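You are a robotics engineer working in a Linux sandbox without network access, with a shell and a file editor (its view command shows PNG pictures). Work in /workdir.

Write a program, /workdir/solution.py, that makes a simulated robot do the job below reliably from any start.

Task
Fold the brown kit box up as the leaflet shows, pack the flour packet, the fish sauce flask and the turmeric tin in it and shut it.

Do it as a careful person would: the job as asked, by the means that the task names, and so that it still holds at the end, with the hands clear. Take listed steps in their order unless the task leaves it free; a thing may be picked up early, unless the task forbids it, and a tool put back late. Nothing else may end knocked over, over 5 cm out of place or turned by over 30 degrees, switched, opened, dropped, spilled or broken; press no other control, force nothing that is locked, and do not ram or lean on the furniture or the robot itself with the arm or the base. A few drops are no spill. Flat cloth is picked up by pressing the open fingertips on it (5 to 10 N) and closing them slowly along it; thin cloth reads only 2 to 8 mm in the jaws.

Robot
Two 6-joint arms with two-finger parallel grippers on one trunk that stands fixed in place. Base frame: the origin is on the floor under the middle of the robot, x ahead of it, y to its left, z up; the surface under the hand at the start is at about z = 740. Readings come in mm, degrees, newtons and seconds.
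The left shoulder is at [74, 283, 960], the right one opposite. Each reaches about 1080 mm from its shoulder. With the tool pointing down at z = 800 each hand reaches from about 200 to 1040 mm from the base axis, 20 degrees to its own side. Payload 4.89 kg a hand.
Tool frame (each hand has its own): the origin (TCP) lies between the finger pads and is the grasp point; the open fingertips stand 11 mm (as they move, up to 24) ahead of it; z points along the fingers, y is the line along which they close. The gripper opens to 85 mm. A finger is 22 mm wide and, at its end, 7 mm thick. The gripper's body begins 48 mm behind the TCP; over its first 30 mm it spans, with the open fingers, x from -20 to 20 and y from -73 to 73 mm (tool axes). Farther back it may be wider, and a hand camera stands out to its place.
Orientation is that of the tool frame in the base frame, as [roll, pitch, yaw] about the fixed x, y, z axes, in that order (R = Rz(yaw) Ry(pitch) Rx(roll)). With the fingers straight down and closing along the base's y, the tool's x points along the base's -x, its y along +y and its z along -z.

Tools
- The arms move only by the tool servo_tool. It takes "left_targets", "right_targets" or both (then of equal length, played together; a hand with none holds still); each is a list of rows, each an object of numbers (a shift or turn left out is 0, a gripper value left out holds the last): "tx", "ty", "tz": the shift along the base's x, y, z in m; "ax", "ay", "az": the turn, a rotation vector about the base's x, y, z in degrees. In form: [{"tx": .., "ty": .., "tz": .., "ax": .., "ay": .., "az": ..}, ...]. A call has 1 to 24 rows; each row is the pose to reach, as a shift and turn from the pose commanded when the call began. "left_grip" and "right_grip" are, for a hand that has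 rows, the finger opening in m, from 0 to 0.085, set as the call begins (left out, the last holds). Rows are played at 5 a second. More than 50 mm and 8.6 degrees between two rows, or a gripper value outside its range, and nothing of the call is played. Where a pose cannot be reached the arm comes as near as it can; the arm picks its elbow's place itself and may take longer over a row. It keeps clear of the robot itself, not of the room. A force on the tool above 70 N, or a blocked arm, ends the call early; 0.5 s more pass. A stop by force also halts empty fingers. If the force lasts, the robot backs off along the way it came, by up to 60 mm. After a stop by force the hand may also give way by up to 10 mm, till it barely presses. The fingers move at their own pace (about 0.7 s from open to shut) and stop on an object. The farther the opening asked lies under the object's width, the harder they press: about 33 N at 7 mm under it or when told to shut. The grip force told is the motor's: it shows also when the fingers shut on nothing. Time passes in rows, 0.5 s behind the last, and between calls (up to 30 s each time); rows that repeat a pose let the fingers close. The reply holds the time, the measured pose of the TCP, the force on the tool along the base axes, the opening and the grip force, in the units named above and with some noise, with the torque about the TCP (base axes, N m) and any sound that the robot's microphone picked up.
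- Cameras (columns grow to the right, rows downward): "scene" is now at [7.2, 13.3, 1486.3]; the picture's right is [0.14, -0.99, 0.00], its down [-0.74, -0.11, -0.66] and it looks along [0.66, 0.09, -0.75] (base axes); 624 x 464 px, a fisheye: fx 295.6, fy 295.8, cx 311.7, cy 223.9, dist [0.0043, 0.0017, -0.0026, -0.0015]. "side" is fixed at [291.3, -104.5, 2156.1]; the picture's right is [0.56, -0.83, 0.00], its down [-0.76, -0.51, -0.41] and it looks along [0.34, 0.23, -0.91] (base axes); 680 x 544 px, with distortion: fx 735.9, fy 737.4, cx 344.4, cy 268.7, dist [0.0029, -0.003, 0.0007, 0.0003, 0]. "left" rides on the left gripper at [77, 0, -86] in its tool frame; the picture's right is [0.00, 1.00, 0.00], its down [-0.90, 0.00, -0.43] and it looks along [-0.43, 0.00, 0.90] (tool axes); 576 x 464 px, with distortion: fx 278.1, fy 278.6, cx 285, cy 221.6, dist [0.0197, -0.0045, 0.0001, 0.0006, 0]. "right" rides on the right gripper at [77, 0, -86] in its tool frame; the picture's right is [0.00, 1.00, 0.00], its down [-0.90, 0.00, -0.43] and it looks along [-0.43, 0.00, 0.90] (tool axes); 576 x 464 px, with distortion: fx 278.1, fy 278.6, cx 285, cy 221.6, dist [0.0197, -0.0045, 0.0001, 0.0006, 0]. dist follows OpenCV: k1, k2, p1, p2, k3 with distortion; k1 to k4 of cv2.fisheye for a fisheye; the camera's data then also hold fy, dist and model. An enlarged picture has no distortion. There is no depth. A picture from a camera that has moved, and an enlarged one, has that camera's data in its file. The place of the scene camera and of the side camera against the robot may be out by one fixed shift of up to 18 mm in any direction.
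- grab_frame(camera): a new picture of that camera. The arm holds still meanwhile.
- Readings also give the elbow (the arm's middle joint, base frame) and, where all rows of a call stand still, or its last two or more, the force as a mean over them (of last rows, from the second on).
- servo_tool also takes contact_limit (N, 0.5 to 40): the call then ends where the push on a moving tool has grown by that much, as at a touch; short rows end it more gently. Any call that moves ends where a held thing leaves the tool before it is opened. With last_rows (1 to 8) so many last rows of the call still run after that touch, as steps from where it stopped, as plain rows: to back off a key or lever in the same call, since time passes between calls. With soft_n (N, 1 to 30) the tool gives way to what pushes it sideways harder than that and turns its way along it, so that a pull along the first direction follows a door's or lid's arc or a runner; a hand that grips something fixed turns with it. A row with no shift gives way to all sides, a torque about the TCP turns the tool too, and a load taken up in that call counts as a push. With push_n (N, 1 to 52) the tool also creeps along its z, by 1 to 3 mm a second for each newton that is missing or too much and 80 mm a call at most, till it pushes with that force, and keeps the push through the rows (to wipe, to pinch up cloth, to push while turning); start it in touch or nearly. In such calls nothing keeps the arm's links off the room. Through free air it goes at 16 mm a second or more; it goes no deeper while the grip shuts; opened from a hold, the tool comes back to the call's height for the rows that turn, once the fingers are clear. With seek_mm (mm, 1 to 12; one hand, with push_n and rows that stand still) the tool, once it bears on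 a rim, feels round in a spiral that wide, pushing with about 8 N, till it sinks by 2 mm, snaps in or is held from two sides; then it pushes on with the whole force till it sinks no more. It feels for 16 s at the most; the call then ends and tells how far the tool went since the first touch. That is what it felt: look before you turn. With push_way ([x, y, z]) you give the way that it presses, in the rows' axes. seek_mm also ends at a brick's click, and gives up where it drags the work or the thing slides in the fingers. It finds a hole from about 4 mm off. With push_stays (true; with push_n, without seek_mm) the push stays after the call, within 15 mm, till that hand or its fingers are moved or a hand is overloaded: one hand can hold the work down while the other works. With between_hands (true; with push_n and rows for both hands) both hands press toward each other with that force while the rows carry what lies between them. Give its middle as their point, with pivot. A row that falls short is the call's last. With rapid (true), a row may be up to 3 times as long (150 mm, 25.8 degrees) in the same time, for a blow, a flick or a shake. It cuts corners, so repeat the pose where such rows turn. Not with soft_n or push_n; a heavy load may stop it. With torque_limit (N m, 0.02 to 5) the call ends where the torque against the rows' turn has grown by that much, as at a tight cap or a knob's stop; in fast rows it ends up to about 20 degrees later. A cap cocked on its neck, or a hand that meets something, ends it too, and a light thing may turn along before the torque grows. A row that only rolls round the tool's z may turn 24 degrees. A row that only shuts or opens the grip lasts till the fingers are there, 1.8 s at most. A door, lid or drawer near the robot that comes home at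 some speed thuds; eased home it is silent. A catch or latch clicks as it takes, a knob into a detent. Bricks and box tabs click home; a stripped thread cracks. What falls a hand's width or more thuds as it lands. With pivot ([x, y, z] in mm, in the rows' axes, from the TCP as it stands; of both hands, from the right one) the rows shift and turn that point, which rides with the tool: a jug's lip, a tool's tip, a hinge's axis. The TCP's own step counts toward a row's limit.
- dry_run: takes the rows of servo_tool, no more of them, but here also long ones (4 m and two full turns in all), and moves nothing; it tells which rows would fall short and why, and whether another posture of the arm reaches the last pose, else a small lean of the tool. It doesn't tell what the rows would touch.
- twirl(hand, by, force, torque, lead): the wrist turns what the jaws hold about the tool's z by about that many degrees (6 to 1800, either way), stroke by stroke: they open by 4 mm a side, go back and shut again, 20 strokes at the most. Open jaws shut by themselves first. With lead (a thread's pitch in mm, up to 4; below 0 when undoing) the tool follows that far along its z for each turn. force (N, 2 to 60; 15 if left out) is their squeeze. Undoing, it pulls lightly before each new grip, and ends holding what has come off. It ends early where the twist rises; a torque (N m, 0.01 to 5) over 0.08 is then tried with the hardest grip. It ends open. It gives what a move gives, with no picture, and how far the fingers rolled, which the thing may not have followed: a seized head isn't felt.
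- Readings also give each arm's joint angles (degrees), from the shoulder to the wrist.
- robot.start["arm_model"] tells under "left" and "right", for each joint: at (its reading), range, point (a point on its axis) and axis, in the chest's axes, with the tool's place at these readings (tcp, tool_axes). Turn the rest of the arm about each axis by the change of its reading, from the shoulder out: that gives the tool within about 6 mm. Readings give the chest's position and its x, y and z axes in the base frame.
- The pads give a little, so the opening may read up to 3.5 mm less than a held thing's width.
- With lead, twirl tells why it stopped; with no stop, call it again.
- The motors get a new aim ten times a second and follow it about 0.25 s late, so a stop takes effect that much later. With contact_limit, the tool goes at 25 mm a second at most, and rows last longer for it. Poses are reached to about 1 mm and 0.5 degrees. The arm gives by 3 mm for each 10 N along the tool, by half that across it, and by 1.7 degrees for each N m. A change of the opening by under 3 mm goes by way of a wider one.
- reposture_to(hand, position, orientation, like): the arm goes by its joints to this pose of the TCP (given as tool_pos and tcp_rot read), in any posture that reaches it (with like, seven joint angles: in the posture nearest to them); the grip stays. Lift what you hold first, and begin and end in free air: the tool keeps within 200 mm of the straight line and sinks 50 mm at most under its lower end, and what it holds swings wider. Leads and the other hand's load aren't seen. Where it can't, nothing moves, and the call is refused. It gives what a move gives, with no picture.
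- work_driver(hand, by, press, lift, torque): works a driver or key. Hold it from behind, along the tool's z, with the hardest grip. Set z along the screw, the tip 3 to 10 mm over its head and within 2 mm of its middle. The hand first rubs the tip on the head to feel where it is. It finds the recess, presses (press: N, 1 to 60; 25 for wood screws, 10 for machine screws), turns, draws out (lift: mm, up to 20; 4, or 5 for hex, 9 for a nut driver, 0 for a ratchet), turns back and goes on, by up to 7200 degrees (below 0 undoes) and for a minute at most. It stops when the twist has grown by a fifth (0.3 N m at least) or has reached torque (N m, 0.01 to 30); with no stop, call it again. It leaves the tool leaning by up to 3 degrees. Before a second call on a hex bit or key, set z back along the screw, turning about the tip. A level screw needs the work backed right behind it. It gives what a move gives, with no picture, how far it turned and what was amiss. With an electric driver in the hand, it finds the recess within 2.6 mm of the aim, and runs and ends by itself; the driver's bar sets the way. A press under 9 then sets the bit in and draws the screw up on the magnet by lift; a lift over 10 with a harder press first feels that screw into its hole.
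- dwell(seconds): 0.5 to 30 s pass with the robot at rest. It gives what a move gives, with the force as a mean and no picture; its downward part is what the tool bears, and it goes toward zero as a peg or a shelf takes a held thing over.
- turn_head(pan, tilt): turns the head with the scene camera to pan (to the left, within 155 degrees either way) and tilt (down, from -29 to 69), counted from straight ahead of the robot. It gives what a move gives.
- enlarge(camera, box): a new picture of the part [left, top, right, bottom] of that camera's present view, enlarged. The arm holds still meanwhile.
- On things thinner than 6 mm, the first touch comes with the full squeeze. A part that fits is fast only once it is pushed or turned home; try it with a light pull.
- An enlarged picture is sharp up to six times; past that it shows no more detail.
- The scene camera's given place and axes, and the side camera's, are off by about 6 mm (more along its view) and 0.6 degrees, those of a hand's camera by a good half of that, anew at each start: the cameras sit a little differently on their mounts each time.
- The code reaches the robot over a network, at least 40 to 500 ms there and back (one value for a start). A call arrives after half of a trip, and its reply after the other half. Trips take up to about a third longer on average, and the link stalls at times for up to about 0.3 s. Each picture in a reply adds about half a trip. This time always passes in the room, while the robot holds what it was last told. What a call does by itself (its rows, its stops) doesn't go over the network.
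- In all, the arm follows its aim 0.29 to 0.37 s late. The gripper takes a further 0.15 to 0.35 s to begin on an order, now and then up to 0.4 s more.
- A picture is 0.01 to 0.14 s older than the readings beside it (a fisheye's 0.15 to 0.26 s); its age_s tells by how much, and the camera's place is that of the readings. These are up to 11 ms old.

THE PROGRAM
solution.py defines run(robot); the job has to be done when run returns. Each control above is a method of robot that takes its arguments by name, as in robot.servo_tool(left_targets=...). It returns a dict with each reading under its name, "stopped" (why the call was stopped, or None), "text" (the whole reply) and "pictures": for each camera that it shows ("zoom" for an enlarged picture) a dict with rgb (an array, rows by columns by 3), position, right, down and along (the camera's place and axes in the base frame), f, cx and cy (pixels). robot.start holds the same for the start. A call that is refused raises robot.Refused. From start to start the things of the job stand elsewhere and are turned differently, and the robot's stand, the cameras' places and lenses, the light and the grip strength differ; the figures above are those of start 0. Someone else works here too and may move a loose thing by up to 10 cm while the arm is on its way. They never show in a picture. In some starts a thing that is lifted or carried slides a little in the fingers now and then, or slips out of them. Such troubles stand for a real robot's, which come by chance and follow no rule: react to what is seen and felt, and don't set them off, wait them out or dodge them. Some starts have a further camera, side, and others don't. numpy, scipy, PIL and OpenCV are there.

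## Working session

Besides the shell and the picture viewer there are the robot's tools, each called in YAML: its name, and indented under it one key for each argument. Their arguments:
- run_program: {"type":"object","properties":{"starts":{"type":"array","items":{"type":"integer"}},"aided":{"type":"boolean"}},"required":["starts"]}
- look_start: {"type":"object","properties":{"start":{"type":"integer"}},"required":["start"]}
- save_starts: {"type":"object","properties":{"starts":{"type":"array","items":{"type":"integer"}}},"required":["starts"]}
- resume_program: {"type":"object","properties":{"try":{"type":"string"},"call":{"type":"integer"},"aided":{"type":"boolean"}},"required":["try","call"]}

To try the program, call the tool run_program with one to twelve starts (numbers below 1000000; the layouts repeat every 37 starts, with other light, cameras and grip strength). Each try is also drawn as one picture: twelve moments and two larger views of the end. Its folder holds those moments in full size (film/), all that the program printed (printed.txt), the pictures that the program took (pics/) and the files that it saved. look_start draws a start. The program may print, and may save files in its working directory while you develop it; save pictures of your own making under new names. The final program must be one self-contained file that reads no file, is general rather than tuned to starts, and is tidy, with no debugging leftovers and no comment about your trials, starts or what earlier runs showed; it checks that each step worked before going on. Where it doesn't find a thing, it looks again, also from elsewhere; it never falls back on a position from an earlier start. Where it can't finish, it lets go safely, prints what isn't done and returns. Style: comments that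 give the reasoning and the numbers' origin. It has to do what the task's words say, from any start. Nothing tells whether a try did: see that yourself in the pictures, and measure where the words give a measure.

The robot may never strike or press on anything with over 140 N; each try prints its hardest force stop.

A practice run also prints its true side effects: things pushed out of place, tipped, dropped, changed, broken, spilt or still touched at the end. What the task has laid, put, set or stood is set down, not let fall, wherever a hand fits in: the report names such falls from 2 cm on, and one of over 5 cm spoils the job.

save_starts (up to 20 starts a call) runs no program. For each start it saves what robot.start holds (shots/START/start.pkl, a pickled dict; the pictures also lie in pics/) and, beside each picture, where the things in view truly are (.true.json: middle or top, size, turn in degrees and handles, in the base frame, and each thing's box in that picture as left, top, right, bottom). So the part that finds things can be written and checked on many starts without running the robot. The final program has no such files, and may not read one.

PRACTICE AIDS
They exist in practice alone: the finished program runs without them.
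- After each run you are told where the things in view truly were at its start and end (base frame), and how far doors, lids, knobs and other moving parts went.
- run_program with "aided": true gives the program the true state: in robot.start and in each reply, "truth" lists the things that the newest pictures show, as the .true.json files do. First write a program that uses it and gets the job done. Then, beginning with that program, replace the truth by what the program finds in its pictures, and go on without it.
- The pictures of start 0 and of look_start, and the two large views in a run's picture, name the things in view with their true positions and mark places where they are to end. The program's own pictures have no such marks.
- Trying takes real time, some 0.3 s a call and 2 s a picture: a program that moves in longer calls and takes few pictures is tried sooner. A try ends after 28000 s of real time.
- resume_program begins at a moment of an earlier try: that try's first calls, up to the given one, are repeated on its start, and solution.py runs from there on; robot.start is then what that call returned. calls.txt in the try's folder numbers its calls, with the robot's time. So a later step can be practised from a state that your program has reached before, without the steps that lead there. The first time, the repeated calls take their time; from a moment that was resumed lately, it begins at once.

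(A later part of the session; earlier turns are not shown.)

```bash
cd /workdir && cat src/e_job.py
```

```text
# ------------------------------------------------------------------------------------ folding

INSIDE = lean(FRONT, -Y, 14)        # for work inside the box: it keeps the wrist off the open lid
BACK_CREASE = vec(0, WALL_Y, MID)
LID_CREASE = vec(0, 56, HEIGHT)
# Where each thing goes: its X, the height it rests on, and a tilt that keeps the gripper's links
# (33 mm wider than the thing on each side) off the side wall. The floor, 171 by 110 mm, leaves no
# room for fingers beside a third thing, so the tin goes on the flour.
PACKING = {"fish sauce flask": (34, 3, 9), "flour packet": (-33, 3, 11), "turmeric tin": (-25, 20, 3)}


def on_flap(crease, way, toward, angle, distance, rotation):
    """The pose that bears on a flap, this far from its crease, when it is folded by an angle.

    Unfolded, the flap points along way; folded by 90 degrees it points along toward.
    """
    along, push = way * cos(angle) + toward * sin(angle), toward * cos(angle) - way * sin(angle)
    return against(crease + along * distance - push * MID, push, rotation)


def on_side_flap(hand, angle, y):
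    """Under the tip of a side flap, which lifts all its three panels as one."""
    out = X * SIDE[hand]
    rotation = mix(lean(FRONT, out, 38), INSIDE, (angle - 50) / 45)
    return on_flap(out * OUTER_X + (0, y, MID), out, Z, angle, 136, rotation)


def astride(lid, tuck):
    """Pose and opening of a hand over the ridge of lid and tuck, its pads 45 mm down each slope."""
    half = 90 - tuck / 2
    tilt, ridge = rot(X, lid - half), LID_CREASE + rot(X, lid) @ Z * (TUCK_Y - LID_Y)
    return (ridge - tilt @ Z * 45 * cos(half), tilt @ facing(X)), min(90 * sin(half) - 1, 85)


class Job(Workplace):
    """The steps of the leaflet."""

    def rest(self, hand):
        """A pose beside the box from which the hand hides little of it."""
        return vec(260 * SIDE[hand], -70, 160), INSIDE

    def check_card(self, hand, what):
        """Shut on card the fingers read about 3 mm, on nothing 0."""
        if self.width(hand) < 1.2:
            raise Trouble(f"the fingers missed the {what}")

    def fold_back_wall(self):
        for _ in range(3):
            self.raise_back_wall()
            self.track({"back": 70})
            if self.state["back"] > 50:
                return
            self.stand_clear(*HANDS)
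            self.place_blank()
        raise Trouble("the back wall does not stay up")

    def raise_back_wall(self):
        """No finger gets under card that lies flat, so the blank is tipped over the table's edge."""
        low, high = from_side("right", 60), rot(Z, 32) @ from_side("right", 52)

        def on_back(angle, distance):
            return on_flap(BACK_CREASE + 50 * X, Y, Z, angle, distance, mix(low, high, (angle - 20) / 60))

        self.move("right", ((170, 272, 120), low), (130, 272, 20), grip=0)
        point, rotation = against(vec(20, -115, 12), -Z, lean(FRONT, -Y, 15))
        self.move("left", (point + 60 * Z, rotation), point, grip=67)
        self.shift("left", -19 * Z, step=3)         # tips it by 7 degrees: the tuck rises 40 mm
        self.move("right", (110, 272, 14), (45, 272, 14), step=15)
        self.shift("left", 25 * Z, step=4)
        self.press_card("left", (20, -30), lean(FRONT, -Y, 30), 30)

        # Up by the tuck, then on by the wall itself, which leaves the lid's crease unbent.
        self.move("right", *[on_back(angle, 215) for angle in range(10, 101, 10)], on_back(102, 55), step=25)
        self.move("right", *[on_back(angle, 55) for angle in range(105, 141, 5)], step=8)
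        self.robot.dwell(seconds=5)
        self.move("right", *[(on_back(angle, 55)[0], high) for angle in range(130, 59, -10)],
                  (190, 130, 70), step=12)
        self.lift_off("left", 40)
        self.move("right", (270, 0, 130), other=[(-150, -90, 130)])

    def fold_front_wall(self):
        """It must stand at over 80 degrees, or its ears wedge the side walls."""
        for seconds in (22, 30, 30):
            self.raise_front_wall(seconds)
            self.track({"front": 83, "back": 69})
            if self.state["front"] > 81:
                return
        if self.state["front"] < 78:
            raise Trouble("the front wall does not stay up")

    def raise_front_wall(self, seconds):
        # With the table near the robot, a wrist that leans far would meet the robot's body.
        low = lean(FRONT, -Y, np.interp(self.state["x"], (460, 530), (25, 36)))
        high = lean(lean(FRONT, -Y, 30), X, 30)

        def on_front(angle, distance=56):
            return on_flap(vec(50, -WALL_Y, MID), -Y, Z, angle, distance, mix(low, high, (angle - 50) / 50))

        self.move("left", (-15, -30, 110))
        self.press_card("left", (-15, 24), lean(FRONT, Y, 8), 34)
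        self.move("right", ((170, -165, 80), low), (50, -160, 20), grip=0)
        self.move("right", on_front(-22, 100), on_front(-25, 66),
                  *[on_front(angle, np.interp(angle, (0, 60), (62, 56))) for angle in range(-10, 131, 10)],
                  step=12)
        # The crease takes 4 N. Near 140 degrees the ears meet the side flaps and the force climbs.
        for angle in range(139, 150, 2):
            self.move("right", on_front(angle), step=5, hold=2)
            if np.linalg.norm(self.force("right")) > 8:
                break
        self.robot.dwell(seconds=seconds)           # a crease takes its set in some 20 s
        self.move("right", *[on_front(angle) for angle in range(130, 59, -10)], (70, -110, 110), step=12)
        self.lift_off("left", 110)
        self.move("right", self.rest("right"))

    def hold_front_wall(self, hand, x=40):
        """Pinch the front wall upright and press the box down by it."""
        rotation, point = from_above(hand, 25), vec(x * SIDE[hand], -58, 44)
        self.move(hand, (point - 80 * rotation[:, 2] - 8 * Y, rotation), grip=60)
        self.move(hand, point - 10 * rotation[:, 2] - 8 * Y, step=25)
        self.move(hand, point, grip=0, hold=5)
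        self.check_card(hand, "front wall")
        self.push(hand, 12)
        self.track({"front": 90}, held=True)

    def release_front_wall(self, hand):
        """Let it lean back gently: a jolt would take it further than its crease does."""
        self.shift(hand, 2 * Z, grip=24, hold=5)
        self.shift(hand, -8 * Y, grip=50, step=4, hold=2)
        self.withdraw(hand, 70, (260 * SIDE[hand], -80, 130))

    def fold_ears(self):
        """The right ones first, so that the right hand ends up holding the box for the left wall."""
        self.hold_front_wall("left")
        self.fold_ear_pair("right")
        self.release_front_wall("left")
        self.track({"front": 83, "back": 66})
        self.hold_front_wall("right")
        self.fold_ear_pair("left")

    def fold_ear_pair(self, hand):
        ears = {f"{hand} back ear": 78, f"{hand} front ear": 86}
        todo = list(ears)
        for _ in range(2):
            for ear in todo:
                self.sweep_ear(hand, 1 if "back" in ear else -1)
            self.move(hand, (260 * SIDE[hand], -40, 130))
            self.track({**ears, "back": 65}, held=True)
            todo = [ear for ear in ears if self.state[ear] < 55]
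            if not todo:
                return
        raise Trouble(f"the {todo[0]} does not stay in")

    def sweep_ear(self, hand, end):
        """Sweep the ear at the back (end 1) or front (-1) round to 168 degrees; half of it stays."""
        s = SIDE[hand]
        first, last = rot(Z, 6 * s * end) @ from_side(hand, 60), rot(Z, -25 * s * end) @ from_side(hand, 50)

        def on_ear(angle):
            # The fingers stay just over the card, where a leaning wall's ear is still in its place.
            rotation, distance = mix(first, last, (angle - 40) / 110), np.interp(angle, (-45, 0, 30, 100), (56, 42, 40, 30))
            point = on_flap(vec(EAR_X * s, WALL_Y * end, 0), X * s, -Y * end, angle, distance, rotation)[0]
            return vec(*point[:2], 6.5 - (TIP @ rotation[2]).min()), rotation

        point, rotation = on_ear(-45)
        self.move(hand, (point + (95 * s, 0, 50), rotation), grip=0)
        self.move(hand, point + (50 * s, 0, 8), point, step=25)
        self.move(hand, *map(on_ear, (*range(-30, 160, 15), 168)), step=10, hold=1)
        self.move(hand, *map(on_ear, range(153, 55, -15)), on_ear(60)[0] + (70 * s, 0, 25), step=14)

    def fold_left_wall(self):
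        held = self.pose("right", felt=True)
        self.get_under_side_flap("left", -10, held, about(vec(90, -56, 0), rot(Y, 7) @ rot(X, 8), held, 17 * Z))
        # Bent up once, the flap stays on the finger while the right hand changes its hold.
        self.move("left", *[on_side_flap("left", angle, -10) for angle in (*range(20, 91, 10), *range(80, 29, -10))], step=22)
        self.release_front_wall("right")
        self.track({"front": 83, "back": 64, "left outer": 39, "left top": 1, "left inner": 1}, hands=["right"])
        self.hold_back_wall_upright()
        self.move("left", *[on_side_flap("left", angle, 8) for angle in range(30, 91, 10)], step=20, hold=1)
        self.roll_wall("left")

    def fold_right_wall(self):
        self.move("left", ((-90.5, 4, 45), INSIDE))
        self.grip("left", 0)
        self.check_card("left", "left wall")
        self.grip("right", 40)
        self.withdraw("right", 80, (230, -60, 150))
        self.track({"front": 84, "back": 89}, held=True)
        # While it is lifted the box also goes 20 mm back from the table's edge.
        held = self.pose("left", felt=True)
        self.state["x"], self.state["y"], _ = self.origin + self.axes @ (20 * Y)
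        self.set_frame(*self.place())
        self.get_under_side_flap("right", 8, held, about(vec(-95, 0, 0), rot(Y, -6), held, 6 * Z))
        self.move("right", *[on_side_flap("right", angle, 8) for angle in range(20, 91, 10)], step=20, hold=1)
        self.roll_wall("right")
        for hand in ("right", "left"):
            self.grip(hand, 20)
            self.withdraw(hand, 80, self.rest(hand))
        self.state.update({"front": 90.0, "back": 90.0})
        self.track({"lid": 0})

    def get_under_side_flap(self, hand, y, held, tipped):
        """The other hand tips the box, so that the flap leaves the table, and sets it down again."""
        s = SIDE[hand]
        for _ in range(3):
            self.move(hand, ((290 * s, y, 100), lean(FRONT, X * s, 38)), (275 * s, y, 12),
                      other=[tipped], grip=0, step=30)
            self.move(hand, (228 * s, y, 12), step=15)
            self.move(hand, on_side_flap(hand, 15, y), other=[(held[0] + 2.5 * Z, held[1])], step=8)
            self.push(OTHER[hand], 12)
            self.state.update({f"{hand} top": 8.0, f"{hand} inner": 8.0})
            self.track({f"{hand} outer": 13}, held=True)
            if self.state[f"{hand} outer"] > 4:
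                return
        raise Trouble(f"the finger does not get under the {hand} side flap")

    def hold_back_wall_upright(self):
        """Hold the box by the right back ear, and turn the back wall upright by it.

        A side wall rolled over a leaning ear jams on it and locks the wall at that angle.
        """
        back = self.state["back"]
        point, rotation = about(BACK_CREASE, rot(X, back - 83.5), (vec(91, 24, 38), lean(FRONT, -Y, 19)))
        self.move("right", (point - 70 * rotation[:, 2], rotation), grip=44)
        self.move("right", point - 3 * rotation[:, 2], step=25)
        self.move("right", point, grip=0, hold=5)
        self.check_card("right", "right back ear")
        self.push("right", 8)
        held, aim = self.pose("right", felt=True), self.pose("right")
        self.push("right", 10, *[about(BACK_CREASE, rot(X, turn), held, aim[0] - held[0])
                                 for turn in np.linspace(0, 88 - back, 6)[1:]], hold=4)
        self.state["right back ear"] = 89.0
        self.track({"back": 88, "left outer": 34}, held=True)

    def roll_wall(self, hand):
        """Roll the upright side flap over the ears and push its tabs into the floor's slots."""
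        s = SIDE[hand]

        def at(x, z, opening=0):
            """The pose that has the inner finger's pad at x, or the hand's middle if no opening is given."""
            return vec((x + opening / 2) * s, 4, z), INSIDE

        # The inner finger takes the flap over and down, round the wall's top (x 90, z 77), while
        # the outer one comes down behind the wall. Then both squeeze the double wall together.
        self.clicked = False
        self.move(hand, at(108, 134, 76), grip=76, hold=3)
        self.move(hand, *[at(91 + 58 * cos(a) + 8 * sin(a), 77 + 58 * sin(a) - 2 * cos(a), 76)
                          for a in range(100, 161, 10)], step=12)
        self.move(hand, at(36, 80, 76), at(40, 38, 76), step=10)
        self.move(hand, *4 * [at(78, 27)], at(85, 20), grip=46, step=6)
        self.move(hand, *4 * [at(85, 14)], grip=28, step=6)
        # From here on the tabs scrape over the floor and lift the inner wall by 3 mm, which a hard
        # grip would prevent. So the hand rises with it, and bears outward to ease the outer finger.
        for _ in range(5):
            for opening, x, z in ((21, 92, 15), (15, 94, 17), (10, 95, 19), (5, 93, 19)):
                if opening < self.width(hand):
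                    self.move(hand, at(x, z), grip=opening, step=6, hold=3)
            if self.width(hand) < 11.5:             # three layers of card
                break
            self.move(hand, at(90, 14), grip=self.width(hand) + 5, step=6, hold=3)
        else:
            raise Trouble(f"the {hand} double wall does not close")
        self.move(hand, at(90.5, 19), grip=7, hold=2)
        # Gripped loosely, the wall lets the fingers slide down till the palm bears on its top.
        for _ in range(2):
            self.push(hand, 48, hold=14, stays=False)
            if self.clicked and self.force(hand)[2] > 42:
                break
        self.shift(hand, 15 * Z, grip=18, step=5)
        if not self.clicked:
            self.press_wall_top(hand)
        if not self.clicked:
            raise Trouble(f"the {hand} wall's tabs do not click home")
        self.state.update({f"{hand} {panel}": 90.0 for panel in ("front ear", "back ear", "outer", "top", "inner")})

    def press_wall_top(self, hand):
        """Press on the inner edge of a double wall's top, and come back down astride the wall."""
        s = SIDE[hand]
        self.move(hand, ((90 * s, 4, 90), INSIDE), step=20)
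        self.move(hand, (88.5 * s, 0, 84), grip=0, hold=3)
        self.move(hand, (88.5 * s, 0, 70), step=2, contact_limit=5)
        self.push(hand, 40, hold=18, stays=False)
        self.move(hand, (90.5 * s, 4, 92), step=10)
        self.grip(hand, 30)
        self.move(hand, (90.5 * s, 4, 45), step=10)

    def pack(self, name):
        for _ in range(4):
            hand, grasp = self.fetch(name)
            beside = vec(250 * SIDE[hand], -15, 115)
            self.move(hand, (beside - 55 * Z, INSIDE), beside, step=30)
            packed = self.holds(hand, name) and self.lower_in(hand, name, grasp[0][2])
            if self.carrier and self.holds(hand, name):
                # It has slid in the fingers and met a wall: back to the table for a fresh grip.
                self.move(hand, (beside, INSIDE), step=30)
                self.lay(hand, name, self.goods[name][0], grasp)
                continue
            self.carrier = None
            self.move(hand, self.rest(hand))
            if packed or self.fell_into_box(hand, name):
                return
        raise Trouble(f"the {name} keeps slipping in the fingers")

    def lower_in(self, hand, name, height):
        """Take a thing, gripped at this height, into the box. Returns whether it was set down."""
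        x, floor, tilt = PACKING[name]
        tilted = rot(Y, -tilt * np.sign(x))
        point, up = vec(x, 4, floor + height + GOODS[name][1] / 2 * sin(tilt)), tilted @ Z
        self.track()
        self.move(hand, (point + 105 * up, tilted @ INSIDE), step=30)
        if self.holds(hand, name):
            self.move(hand, point + 10 * up, step=5, contact_limit=6)
        packed = self.pose(hand)[0][2] < HEIGHT - 20 and self.set_down(hand, name, point)
        self.move(hand, point + 110 * up, step=30)
        return packed

    def fell_into_box(self, hand, name):
        """Find a thing that has slipped out of the fingers. Returns whether it lies in the box."""
        self.stand_clear(*HANDS)
        self.track()
        with suppress(Trouble):
            self.find_goods([name])
            return (np.abs(self.local(*self.goods[name][0])[:2]) < (OUTER_X, WALL_Y + 10)).all()
        self.move(hand, self.rest(hand), ((0, -10, 140), INSIDE), hold=1)
        view, grid = self.photo(hand), Grid(self.origin, 110, 2)
        self.move(hand, self.rest(hand))
        warm, green, _ = colours = view.colours(self.state, grid.at(20))
        floor = grid.draw([placed(rectangle(-84, 84, -54, 54), *self.place())])
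        card = (abs(warm - green - 0.42) < 0.17) & (warm < 2)       # this holds in deep shade too
        if (goods_colour(name, colours) & floor & ~card).sum() * grid.cell ** 2 < GOODS[name][3]:
            raise Trouble(f"the {name} has slipped out of the fingers and is not found")
        return True

    def fold_lid_flaps(self):
        """The tuck and the right wing with the lid held, the left wing with the front wall held."""
        self.track({"lid": 0})
        point, rotation = vec(-62, 59, 139), from_side("left", 50)
        self.move("left", (point - 110 * rotation[:, 2] - 20 * X, rotation), grip=50)
        self.move("left", point - 5 * rotation[:, 2], step=25)
        self.move("left", point, grip=0, hold=5)
        self.check_card("left", "lid")
        self.track(held=True)
        self.fold_flap("tuck", 56, 30, self.bend_tuck)
        self.fold_flap("right wing", 90, 70, lambda: self.bend_wing("right"))
        self.move("right", ((200, -90, 150), from_above("right", 25)))
        self.hold_front_wall("right", x=12)
        self.grip("left", 50)
        self.withdraw("left", 110)
        self.fold_flap("left wing", 90, 70, lambda: self.bend_wing("left"))
        self.grip("right", 30)
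        self.withdraw("right", 70, (200, -90, 170))

    def fold_flap(self, panel, expected, least, bend):
        for _ in range(2):
            bend()
            self.track({panel: expected, "lid": 0}, held=True)
            if self.state[panel] > least:
                return
        raise Trouble(f"the {panel} does not stay folded")

    def bend_tuck(self):
        """To 112 degrees only. The spring it keeps presses it on the front wall and holds the lid."""
        def on_tuck(angle):
            return on_flap(vec(48, 60, 185), Z, -Y, angle, 48, from_side("right", 55))

        point, rotation = on_tuck(-25)
        self.move("right", (point + 140 * X, rotation), point, grip=0)
        self.move("right", *map(on_tuck, (*range(-10, 100, 15), 112)), step=12, hold=2)
        self.move("right", *map(on_tuck, range(97, 30, -15)), on_tuck(35)[0] + 130 * X, step=16)

    def bend_wing(self, hand):
        """Hook the wing round with one finger, then pinch it flat on the lid: it comes back to 90."""
        def front_finger(x, y):
            return vec(x * SIDE[hand], 59 + y + 38, 138), from_side(hand, 70)

        hook = ((124, 24), (122, 0), (112, -24), (98, -40), (86, -46), (68, -45), (50, -40))
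        self.move(hand, front_finger(200, 28), grip=76)
        self.move(hand, *[front_finger(x, y) for x, y in hook], step=12)
        self.move(hand, (40 * SIDE[hand], 55, 135), grip=11, hold=5)
        self.move(hand, front_finger(50, -40), grip=76, hold=3)
        self.move(hand, *[front_finger(x, -46) for x in (68, 200)], step=16)

    def shut_lid(self):
        self.track({"lid": 0, "tuck": 55})
        for _ in range(3):
            self.close_lid()
            if self.lid_is_shut():
                self.stand_clear(*HANDS)
                return
            self.track({"lid": 55, "tuck": 50}, hands=["right"])
        raise Trouble("the lid does not stay shut")

    def lid_is_shut(self):
        """A lid whose tuck is outside springs up again. That shows from the side, not from the head."""
        self.move("right", ((120, 0, 250), from_above("right", 15)), grip=85, hold=10)
        self.state.update({"lid": 91.0, "tuck": 88.0})
        self.track(hands=["right"])
        view, grid = self.photo("right"), Grid(self.origin, 400, 2)
        shut = grid.draw(silhouette(self.state, view.mount(self.state)[0]))
        stray = is_card(view.colours(self.state, grid.at(0))) & grow(shut, 20) & ~grow(shut, 4)
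        return shrink(stray & (self.behind(grid.points) > 5), 1).sum() * grid.cell ** 2 < 300

    def close_lid(self):
        """Clamp the tuck in past square, so that it passes inside the front wall, and press home."""
        stop, rotation = against(vec(-8, 58.5, 32), -Y, rot(Z, -42) @ from_side("left", 55))
        behind = [stop + offset for offset in ((-170, 10, 70), (-100, 18, 10), (-40, 18, 0), (0, 14, 0))]
        self.move("left", (behind[0], rotation), *behind[1:], grip=0, step=35)
        self.move("left", stop, step=7)             # so that the box can't slide away from the lid

        if self.state["lid"] < 20:
            # The front finger comes down on the tuck and folds it, the back one follows the lid.
            pose, opening = astride(33, 104)
            self.move("right", ((150, 0, 270), facing(X)), (0, 51, 250), grip=opening)
            self.move("right", (0, 49, 215), (0, 39, 185), (0, 20, 163), (0, 5, 146), pose, step=10)
        else:
            (point, rotation), opening = astride(self.state["lid"], 55)
            self.move("right", (point + 90 * Z, rotation), grip=opening)
            self.move("right", point, step=10)
            for lid, tuck in ((48, 70), (41, 88), (33, 104)):
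                self.move("right", astride(lid, tuck)[0], grip=astride(lid, tuck)[1], step=5, hold=1)
        pose, opening = astride(33, 118)
        self.move("right", pose, grip=opening, hold=4)
        self.move("right", *[astride(lid, 118)[0] for lid in (38, 43, 48, 52, 56, 60, 62)], step=5)

        # The tuck's tip is in now. The hand rights itself about its back finger, which stays on
        # the lid, takes the front finger away over the wall, and pushes the lid down.
        def back_finger(lid, tilt, width):
            return (LID_CREASE + rot(X, lid) @ Z * 65 - rot(X, tilt) @ Y * width / 2, rot(X, tilt) @ facing(X))

        self.move("right", *[back_finger(lid, tilt, opening) for lid, tilt in ((63, 22), (64, 14), (66, 7), (67, 0))], step=8)
        self.move("right", *2 * [back_finger(67, 0, 54)], back_finger(68, 0, 76), grip=76, step=30)
        self.move("right", *[back_finger(lid, 0, 76) for lid in (72, 76, 80, 84, 87)], step=4)
        self.move("right", back_finger(97, 0, 76), step=2, contact_limit=8)
        self.shift("right", 25 * Z, step=4)
        self.shift("right", 100 * Z)
        self.move("left", *behind[::-1], step=25)

    def let_go(self):
        """Set down what is carried, open the fingers and back away."""
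        for hand in sorted(HANDS, key=lambda hand: hand != self.carrier):
            try:
                if hand == self.carrier:
                    self.move(hand, self.pose(hand)[0] * (1, 1, 0), step=3, contact_limit=3)
                self.grip(hand, min(self.width(hand) + 20, 85))
                self.withdraw(hand, 70)
                self.move(hand, self.pose(hand)[0] * (1, 1, 0) + 300 * Z, step=25)
            except (Trouble, self.robot.Refused) as trouble:
                print(f"The {hand} hand could not back away: {trouble}")


def run(robot):
    job = Job(robot)
    steps = [("find the box", job.survey),
             ("lay it at the table's edge", job.place_blank),
             ("fold the back wall", job.fold_back_wall),
             ("fold the front wall", job.fold_front_wall),
             ("fold the ears", job.fold_ears),
             ("fold the left wall", job.fold_left_wall),
             ("fold the right wall", job.fold_right_wall),
             *[(f"pack the {name}", lambda name=name: job.pack(name)) for name in PACKING],
             ("fold the tuck and the wings", job.fold_lid_flaps),
             ("shut the lid", job.shut_lid)]
    for index, (_, step) in enumerate(steps):
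        try:
            step()
        except (Trouble, robot.Refused) as trouble:
            job.let_go()
            print(f"Stopped: {trouble}. Not done: {', '.join(name for name, _ in steps[index:])}.")
            return
    print("The box is folded, packed and shut.")
```

```bash
cd /workdir && cat src/a_geometry.py src/c_arms.py
```

```text
"""Fold the kit box (a roll-end tuck-top carton), pack the three goods in it and shut it.

The order is the leaflet's: back and front wall, ears, side walls, (goods), tuck and wings, lid.

Two things shape all the motions. The blank weighs next to nothing, so one hand has to hold it
while the other folds. And a crease springs back to 0.5 to 0.6 of the angle it was bent to (the
more, the longer it was held), so whatever has to stand by itself is folded far past upright.

Lengths are in mm, angles in degrees, forces in N. Hand poses are (fingertip point, rotation) in
the box frame: the origin is on the table under the middle of the box's floor, X points to the
right, Y toward the lid and Z up.
"""
import re
from contextlib import suppress

import cv2
import numpy as np
from scipy.spatial.transform import Rotation

TABLE = 740.0                       # height of the table top, from the task
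X, Y, Z = np.eye(3)
HANDS = ("left", "right")
SIDE = {"left": -1, "right": 1}     # the sign of X on each hand's side
OTHER = {"left": "right", "right": "left"}


class Trouble(Exception):
    """A step did not come out as it should."""


# ---------------------------------------------------------------------------------- geometry

def vec(*values):
    return np.array(values, float)


def unit(v):
    return v / (np.linalg.norm(v, axis=-1, keepdims=True) + 1e-12)


def sin(degrees):
    return np.sin(np.radians(degrees))


def cos(degrees):
    return np.cos(np.radians(degrees))


def wrap(degrees, period=360):
    return (degrees + period / 2) % period - period / 2


def spin(rotation_vector):
    return cv2.Rodrigues(np.radians(rotation_vector))[0]


def rot(axis, degrees):
    return spin(unit(axis) * degrees)


def rotvec(rotation):
    return Rotation.from_matrix(rotation).as_rotvec(degrees=True)


def mix(first, second, share):
    """The rotation that lies this share (0 to 1) of the way from the first to the second."""
    return spin(rotvec(second @ first.T) * np.clip(share, 0, 1)) @ first


def about(centre, turn, pose, shift=0):
    """The pose turned about a point, then shifted."""
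    return centre + turn @ (pose[0] - centre) + shift, turn @ pose[1]


# --------------------------------------------------------------------------------- the blank
# Outlines and creases as measured on pictures of the flat blank. The card is 3 mm thick and
# folds about its middle plane.

MID = 1.5
WALL_Y, LID_Y, TUCK_Y = 56.5, 130.0, 240.0          # creases across the blank
WING_X, EAR_X, OUTER_X, TOP_X, INNER_X = 82.0, 90.0, 93.5, 166.7, 173.2
HEIGHT = MID + LID_Y - WALL_Y                       # of the folded box
EAR = [(90, 59.7), (138.5, 59.7), (142.8, 64.5), (142.8, 111.8), (118.2, 126.1), (90, 127.7)]
WING = [(82, 132.7), (93.5, 134.1), (103.4, 137.8), (113.9, 144.1), (123.8, 152.4),
        (136.6, 166.4), (146.4, 180), (146.4, 211), (82, 234)]
TUCK = [(77.3, 240), (77.3, 287), (74, 296), (67, 303.5), (57, 307)]


def rectangle(x0, x1, y0, y1):
    return np.array([(x0, y0), (x1, y0), (x1, y1), (x0, y1)], float)


def make_panels():
    """name -> (parent, the way it lies from its crease, the crease's distance, convex outline)."""
    panels = {
        "floor": (None, None, None, rectangle(-OUTER_X, OUTER_X, -WALL_Y, WALL_Y)),
        "front": ("floor", -Y, WALL_Y, rectangle(-EAR_X, EAR_X, -LID_Y, -WALL_Y)),
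        "back": ("floor", Y, WALL_Y, rectangle(-EAR_X, EAR_X, WALL_Y, LID_Y)),
        "lid": ("back", Y, LID_Y, rectangle(-WING_X, WING_X, LID_Y, TUCK_Y)),
        "tuck": ("lid", Y, TUCK_Y, np.vstack([TUCK, vec(-1, 1) * TUCK[::-1]])),
    }
    for hand, s in SIDE.items():
        inner = [(INNER_X, -54), (245.3, -51), (245.3, 51), (INNER_X, 54)]
        for name, parent, crease, outline in (
                ("front ear", "front", EAR_X, vec(1, -1) * EAR),
                ("back ear", "back", EAR_X, EAR),
                ("wing", "lid", WING_X, WING),
                ("outer", "floor", OUTER_X, rectangle(OUTER_X, TOP_X, -58, 58)),
                ("top", hand + " outer", TOP_X, rectangle(TOP_X, INNER_X, -54.3, 54.3)),
                ("inner", hand + " top", INNER_X, inner)):
            panels[f"{hand} {name}"] = (parent, X * s, crease, vec(s, 1) * outline)
    return panels


def sides_of(outline):
    """Start, end and outward normal of each side of a convex outline."""
    ends = np.roll(outline, -1, axis=0)
    normals = unit((ends - outline)[:, ::-1] * (1, -1))
    return outline, ends, normals * np.sign(((outline - outline.mean(0)) * normals).sum(1))[:, None]


PANELS = make_panels()
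SIDES = {name: sides_of(panel[3]) for name, panel in PANELS.items()}


def make_rim():
    """Points every 5 mm along all panels' sides: panel, place, outward normal, is it a cut edge."""
    creases = {name: [panel[1:3] for child, panel in PANELS.items()
                      if panel[0] and name in (child, panel[0])] for name in PANELS}
    rim = []
    for index, name in enumerate(PANELS):
        for start, end, normal in zip(*SIDES[name]):
            count = int(np.ceil(np.linalg.norm(end - start) / 5))
            for share in (np.arange(count) + 0.5) / count:
                x, y = start + (end - start) * share
                notch = abs(x) < 14 and y < -120
                tab = abs(x) > 245 and 15 < abs(y) < 45
                cut = all(abs(way @ (x, y, 0) - far) > 0.1 for way, far in creases[name])
                if not notch and not tab:           # these two are not part of the outlines
                    rim.append((index, (x, y, MID), (*normal, 0), cut))
    return [np.array(column) for column in zip(*rim)]


RIM_PANEL, RIM_POINT, RIM_NORMAL, RIM_CUT = make_rim()


def panel_frames(state):
    """Rotations and shifts that take each panel from the flat blank to the base frame.

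    The state holds the box's "x", "y" and "yaw", and each panel's fold under its name.
    """
    frames = {"floor": (rot(Z, state["yaw"]), vec(state["x"], state["y"], TABLE))}
    for name, (parent, way, far, _) in PANELS.items():
        if parent:
            turn, shift = frames[parent]
            fold = spin(vec(way[1], -way[0], 0) * state[name])
            crease = way * far + Z * MID
            frames[name] = turn @ fold, shift + turn @ (crease - fold @ crease)
    return [np.array(column) for column in zip(*frames.values())]


def rim_points(frames, chosen=slice(None), across=0):
    """The rim's points in the base frame, moved across the card's thickness if asked."""
    turns, shifts = (part[RIM_PANEL[chosen]] for part in frames)
    return np.einsum("nij,nj->ni", turns, RIM_POINT[chosen] + np.outer(across, Z)) + shifts


def first_hits(frames, eye, points):
    """The share of the way from the eye to each point at which card is first met (inf: never)."""
    first = np.full(len(points), np.inf)
    for turn, shift, (starts, _, sides) in zip(*frames, SIDES.values()):
        normals = np.vstack([np.pad(sides, ((0, 0), (0, 1))), Z, -Z])
        room = np.r_[(starts * sides).sum(1), 2 * MID, 0] - normals @ ((eye - shift) @ turn)
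        rates = (points - eye) @ turn @ normals.T + 1e-9
        enter = np.where(rates < 0, room / rates, 0).max(1)
        leave = np.where(rates > 0, room / rates, np.inf).min(1)
        first = np.where(enter < leave, np.minimum(first, enter), first)
    return first


def silhouette(state, eye):
    """The polygons of the table that the panels hide from the eye."""
    polygons = []
    for turn, shift, (outline, _, _) in zip(*panel_frames(state), SIDES.values()):
        rays = outline @ turn.T[:2] + shift - eye
        polygons.append((eye + rays * (TABLE - eye[2]) / rays[:, 2:])[:, :2])
    return polygons


# ------------------------------------------------------------------------------------ moving

# Corners of the shut fingertips in tool axes. The pads end 1.7 mm ahead of their backing.
TIP = np.array([(x, side * y, z) for x in (-11, 11) for side in (1, -1)
                for y, z in ((3, 0), (7, -1.7))])
GIVE = vec(0.18, 0.18, 0.42)        # mm per N by which a hand that points down yields to a push


def facing(way):
    """The hand pointing down, with its camera on this side and its fingers closing across."""
    return np.column_stack([way, np.cross(-Z, way), -Z])


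def lean(rotation, way, degrees):
    """The hand with its wrist leaning toward a level direction."""
    return rot(np.cross(Z, way), degrees) @ rotation


def from_above(hand, degrees):
    """The hand leaning out to its own side, fingers closing along Y, camera outward."""
    return lean(facing(X * SIDE[hand]), X * SIDE[hand], degrees)


def from_side(hand, degrees):
    """The same with the camera on top, for leaning far."""
    return lean(facing(-X * SIDE[hand]), X * SIDE[hand], degrees)


def against(point, push, rotation):
    """The pose in which the foremost corner of the fingertips pushes this way on a point."""
    return point - push * (TIP @ rotation.T @ push).max(), rotation


def tip_length(opening):
    """From the TCP to the fingertips, which swing on 57.5 mm links: 11 mm open, 24 mm shut."""
    return np.sqrt(57.5 ** 2 - (opening / 2 - 5.5) ** 2) - 33


def to_angles(rotation):
    """A rotation (base frame) as a lean about x and y and a twist about the hand's own axis.

    The twist is 0 with the camera toward the robot, which is the middle of the last joint's
    range, so going straight in these angles never runs that joint into its end.
    """
    tilt = unit(np.cross(-Z, rotation[:, 2])) * np.degrees(np.arccos(np.clip(-rotation[2, 2], -1, 1)))
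    camera = spin(-tilt) @ rotation[:, 0]
    return vec(*tilt[:2], np.degrees(np.arctan2(-camera[1], -camera[0])))


def from_angles(angles):
    return spin(angles * (1, 1, 0)) @ rot(Z, angles[2]) @ facing(-X)


def make_rows(waypoints, step, turn=6.3):
    """Cut paths (hand -> poses, as many for each hand) into rows of at most step mm.

    A turn of 6.3 degrees in lean and twist stays under the tool's limit of 8.6 degrees a row.
    """
    hands = list(waypoints)
    poses = np.array([[np.r_[point, to_angles(rotation)] for point, rotation in waypoints[hand]]
                      for hand in hands]).swapaxes(0, 1)
    rows = []
    for start, end in zip(poses, poses[1:]):
        need = np.linalg.norm((end - start).reshape(-1, 2, 3), axis=2) / (step, turn)
        for row in np.linspace(start, end, max(1, int(np.ceil(need.max() - 1e-6))) + 1)[1:]:
            rows.append({hand: (pose[:3], from_angles(pose[3:])) for hand, pose in zip(hands, row)})
    return rows


class Arms:
    """Moves the hands along paths given in the frame of the work."""

    def __init__(self, robot):
        self.robot, self.reading = robot, robot.start
        self.opening = {hand: self.width(hand) for hand in HANDS}
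        self.aim = {hand: self.measured(hand) for hand in HANDS}    # the commanded TCP poses
        self.unsure, self.pushing = set(), set()
        self.clicked = False
        self.origin = self.axes = None
        self.set_frame(0, 0, -90)

    def set_frame(self, x, y, yaw):
        self.origin, self.axes = vec(x, y, TABLE), rot(Z, yaw)

    def local(self, x, y, height=0):
        """A place over the table, given by the base's x and y, in the frame of the work."""
        return (vec(x, y, TABLE + height) - self.origin) @ self.axes

    def width(self, hand):
        return float(np.clip(self.reading[hand + "_gripper_width"], 0, 85))

    def force(self, hand):
        return vec(*self.reading[hand + "_force"]) @ self.axes

    def measured(self, hand):
        return (vec(*self.reading[hand + "_tool_pos"]),
                Rotation.from_euler("xyz", self.reading[hand + "_tcp_rot"], degrees=True).as_matrix())

    def at_tip(self, hand, pose, sign=1):
        """From the TCP's pose to the fingertips' (or back, with sign -1)."""
        return pose[0] + sign * tip_length(self.opening[hand]) * pose[1][:, 2], pose[1]

    def pose(self, hand, felt=False):
        """The fingertips' commanded pose, or their measured one."""
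        point, rotation = self.at_tip(hand, self.measured(hand) if felt else self.aim[hand])
        return (point - self.origin) @ self.axes, self.axes.T @ rotation

    def take_reading(self, moved, changed):
        """Keep track of the commanded poses, which all rows count from but no reading tells.

        Stops and pushes change them; then they follow from the measured pose and the arm's give,
        and more exactly once the hand is free again. Otherwise the reading only corrects them a
        little, since each move ends about 0.7 mm off at random.
        """
        for hand in HANDS:
            (point, rotation), force = self.measured(hand), vec(*self.reading[hand + "_force"])
            free = np.linalg.norm(force) < 2.5
            if hand in changed or hand in self.pushing:
                self.aim[hand] = point - (0 if free else GIVE * force), rotation
                self.unsure.add(hand)
            elif hand in moved and free:
                share, (aimed, turned) = 1 if hand in self.unsure else 0.3, self.aim[hand]
                self.aim[hand] = aimed + share * (point - aimed), mix(turned, rotation, share)
                self.unsure.discard(hand)

    def move(self, hand, *path, other=(), step=40, grip=None, span=None, hold=0, **options):
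        """Move through poses, or points with the rotation kept. Returns whether a touch ended it.

        other is a path for the other hand, step the mm a row (at 5 rows a second), grip the
        opening to ask for, span the one that will result, hold a number of rows at rest.
        """
        if grip is not None:
            self.opening[hand], options[hand + "_grip"] = span or grip, grip / 1000
        paths = {hand: path, OTHER[hand]: other} if other else {hand: path}
        waypoints = {}
        for who, poses in paths.items():
            line = [self.at_tip(who, self.aim[who])]
            for pose in poses:
                point, rotation = pose if len(pose) == 2 else (pose, self.axes.T @ line[-1][1])
                line.append((self.origin + self.axes @ vec(*point), self.axes @ rotation))
            waypoints[who] = line + line[-1:] * (max(len(path), len(other)) - len(poses) + hold)
        self.pushing = self.pushing - set(paths) | set(paths if options.get("push_stays") else ())
        return self.play(make_rows(waypoints, step), step, options)

    def play(self, rows, step, options):
        """Send the rows, 24 to a call, and go on after the harmless kinds of early end."""
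        hands = list(rows[0])
        while rows:
            targets = {hand + "_targets": [self.as_target(hand, row[hand]) for row in rows[:24]]
                       for hand in hands}
            self.reading = self.robot.servo_tool(**targets, **options)
            options = {name: value for name, value in options.items() if "_grip" not in name}
            self.clicked |= "click" in self.reading["text"]
            stopped = self.reading["stopped"] or ""
            short = re.search(r"out of reach.*?row (\d+).*?short by ([\d.]+) mm", self.reading["text"])
            if not stopped and not short:
                self.aim.update({hand: self.at_tip(hand, pose, -1) for hand, pose in rows[:24][-1].items()})
                rows = rows[24:]
                continue
            self.take_reading(hands, HANDS if stopped else hands)
            if "as much as was asked" in stopped:
                return True
            if "left the tool" in stopped:          # also said when open fingers lift off card
                rows = rows[min(int(re.search(r"row (\d+)", stopped)[1]), len(rows)) - 1:]
            elif stopped or float(short[2]) > 30:
                raise Trouble(stopped or "a pose is out of reach")
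            else:
                rows = rows[int(short[1]):]
            rows = make_rows({hand: [self.at_tip(hand, self.aim[hand])] + [row[hand] for row in rows]
                              for hand in hands}, step + 3)
        self.take_reading(hands, hands if "push_n" in options else ())
        return False

    def as_target(self, hand, pose):
        point, rotation = self.at_tip(hand, pose, -1)
        values = np.r_[(point - self.aim[hand][0]) / 1000, rotvec(rotation @ self.aim[hand][1].T)]
        return dict(zip(("tx", "ty", "tz", "ax", "ay", "az"), values.tolist()))

    def move_both(self, *pairs, grip=None, **options):
        """Move both hands through pairs of poses, the left one first in each."""
        if grip is not None:
            self.opening["right"], options["right_grip"] = grip, grip / 1000
        left, right = zip(*pairs)
        self.move("left", *left, other=right, grip=grip, **options)

    def shift(self, hand, by, **options):
        return self.move(hand, self.pose(hand)[0] + by, **options)

    def grip(self, hand, opening, hold=4, **options):
        """Change the opening, with the fingertips staying where they are."""
        self.move(hand, self.pose(hand), grip=opening, hold=hold, **options)

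    def push(self, hand, force, *path, hold=6, stays=True, **options):
        """Push down with a set force; a push that stays holds the work for the other hand."""
        self.move(hand, *path, hold=hold, push_n=force, push_way=[0.0, 0.0, -1.0], push_stays=stays,
                  **options)

    def press_card(self, hand, place, rotation, force):
        """Hold flat card down with the two open fingertips, so that it can't turn under them."""
        point = against(vec(*place, 2 * MID), -Z, rotation)[0]
        self.move(hand, (point + 50 * Z, rotation), point + 5 * Z, grip=60)
        if not self.move(hand, point - 6 * Z, step=2, contact_limit=3):
            raise Trouble("the fingers found nothing to press on")
        self.push(hand, force, hold=8)

    def lift_off(self, hand, height):
        self.shift(hand, height * Z, grip=67, step=30)

    def withdraw(self, hand, distance, *path):
        """Back out along the fingers, then follow a path."""
        point, rotation = self.pose(hand)
        self.move(hand, point - distance * rotation[:, 2], *path, step=35)
```

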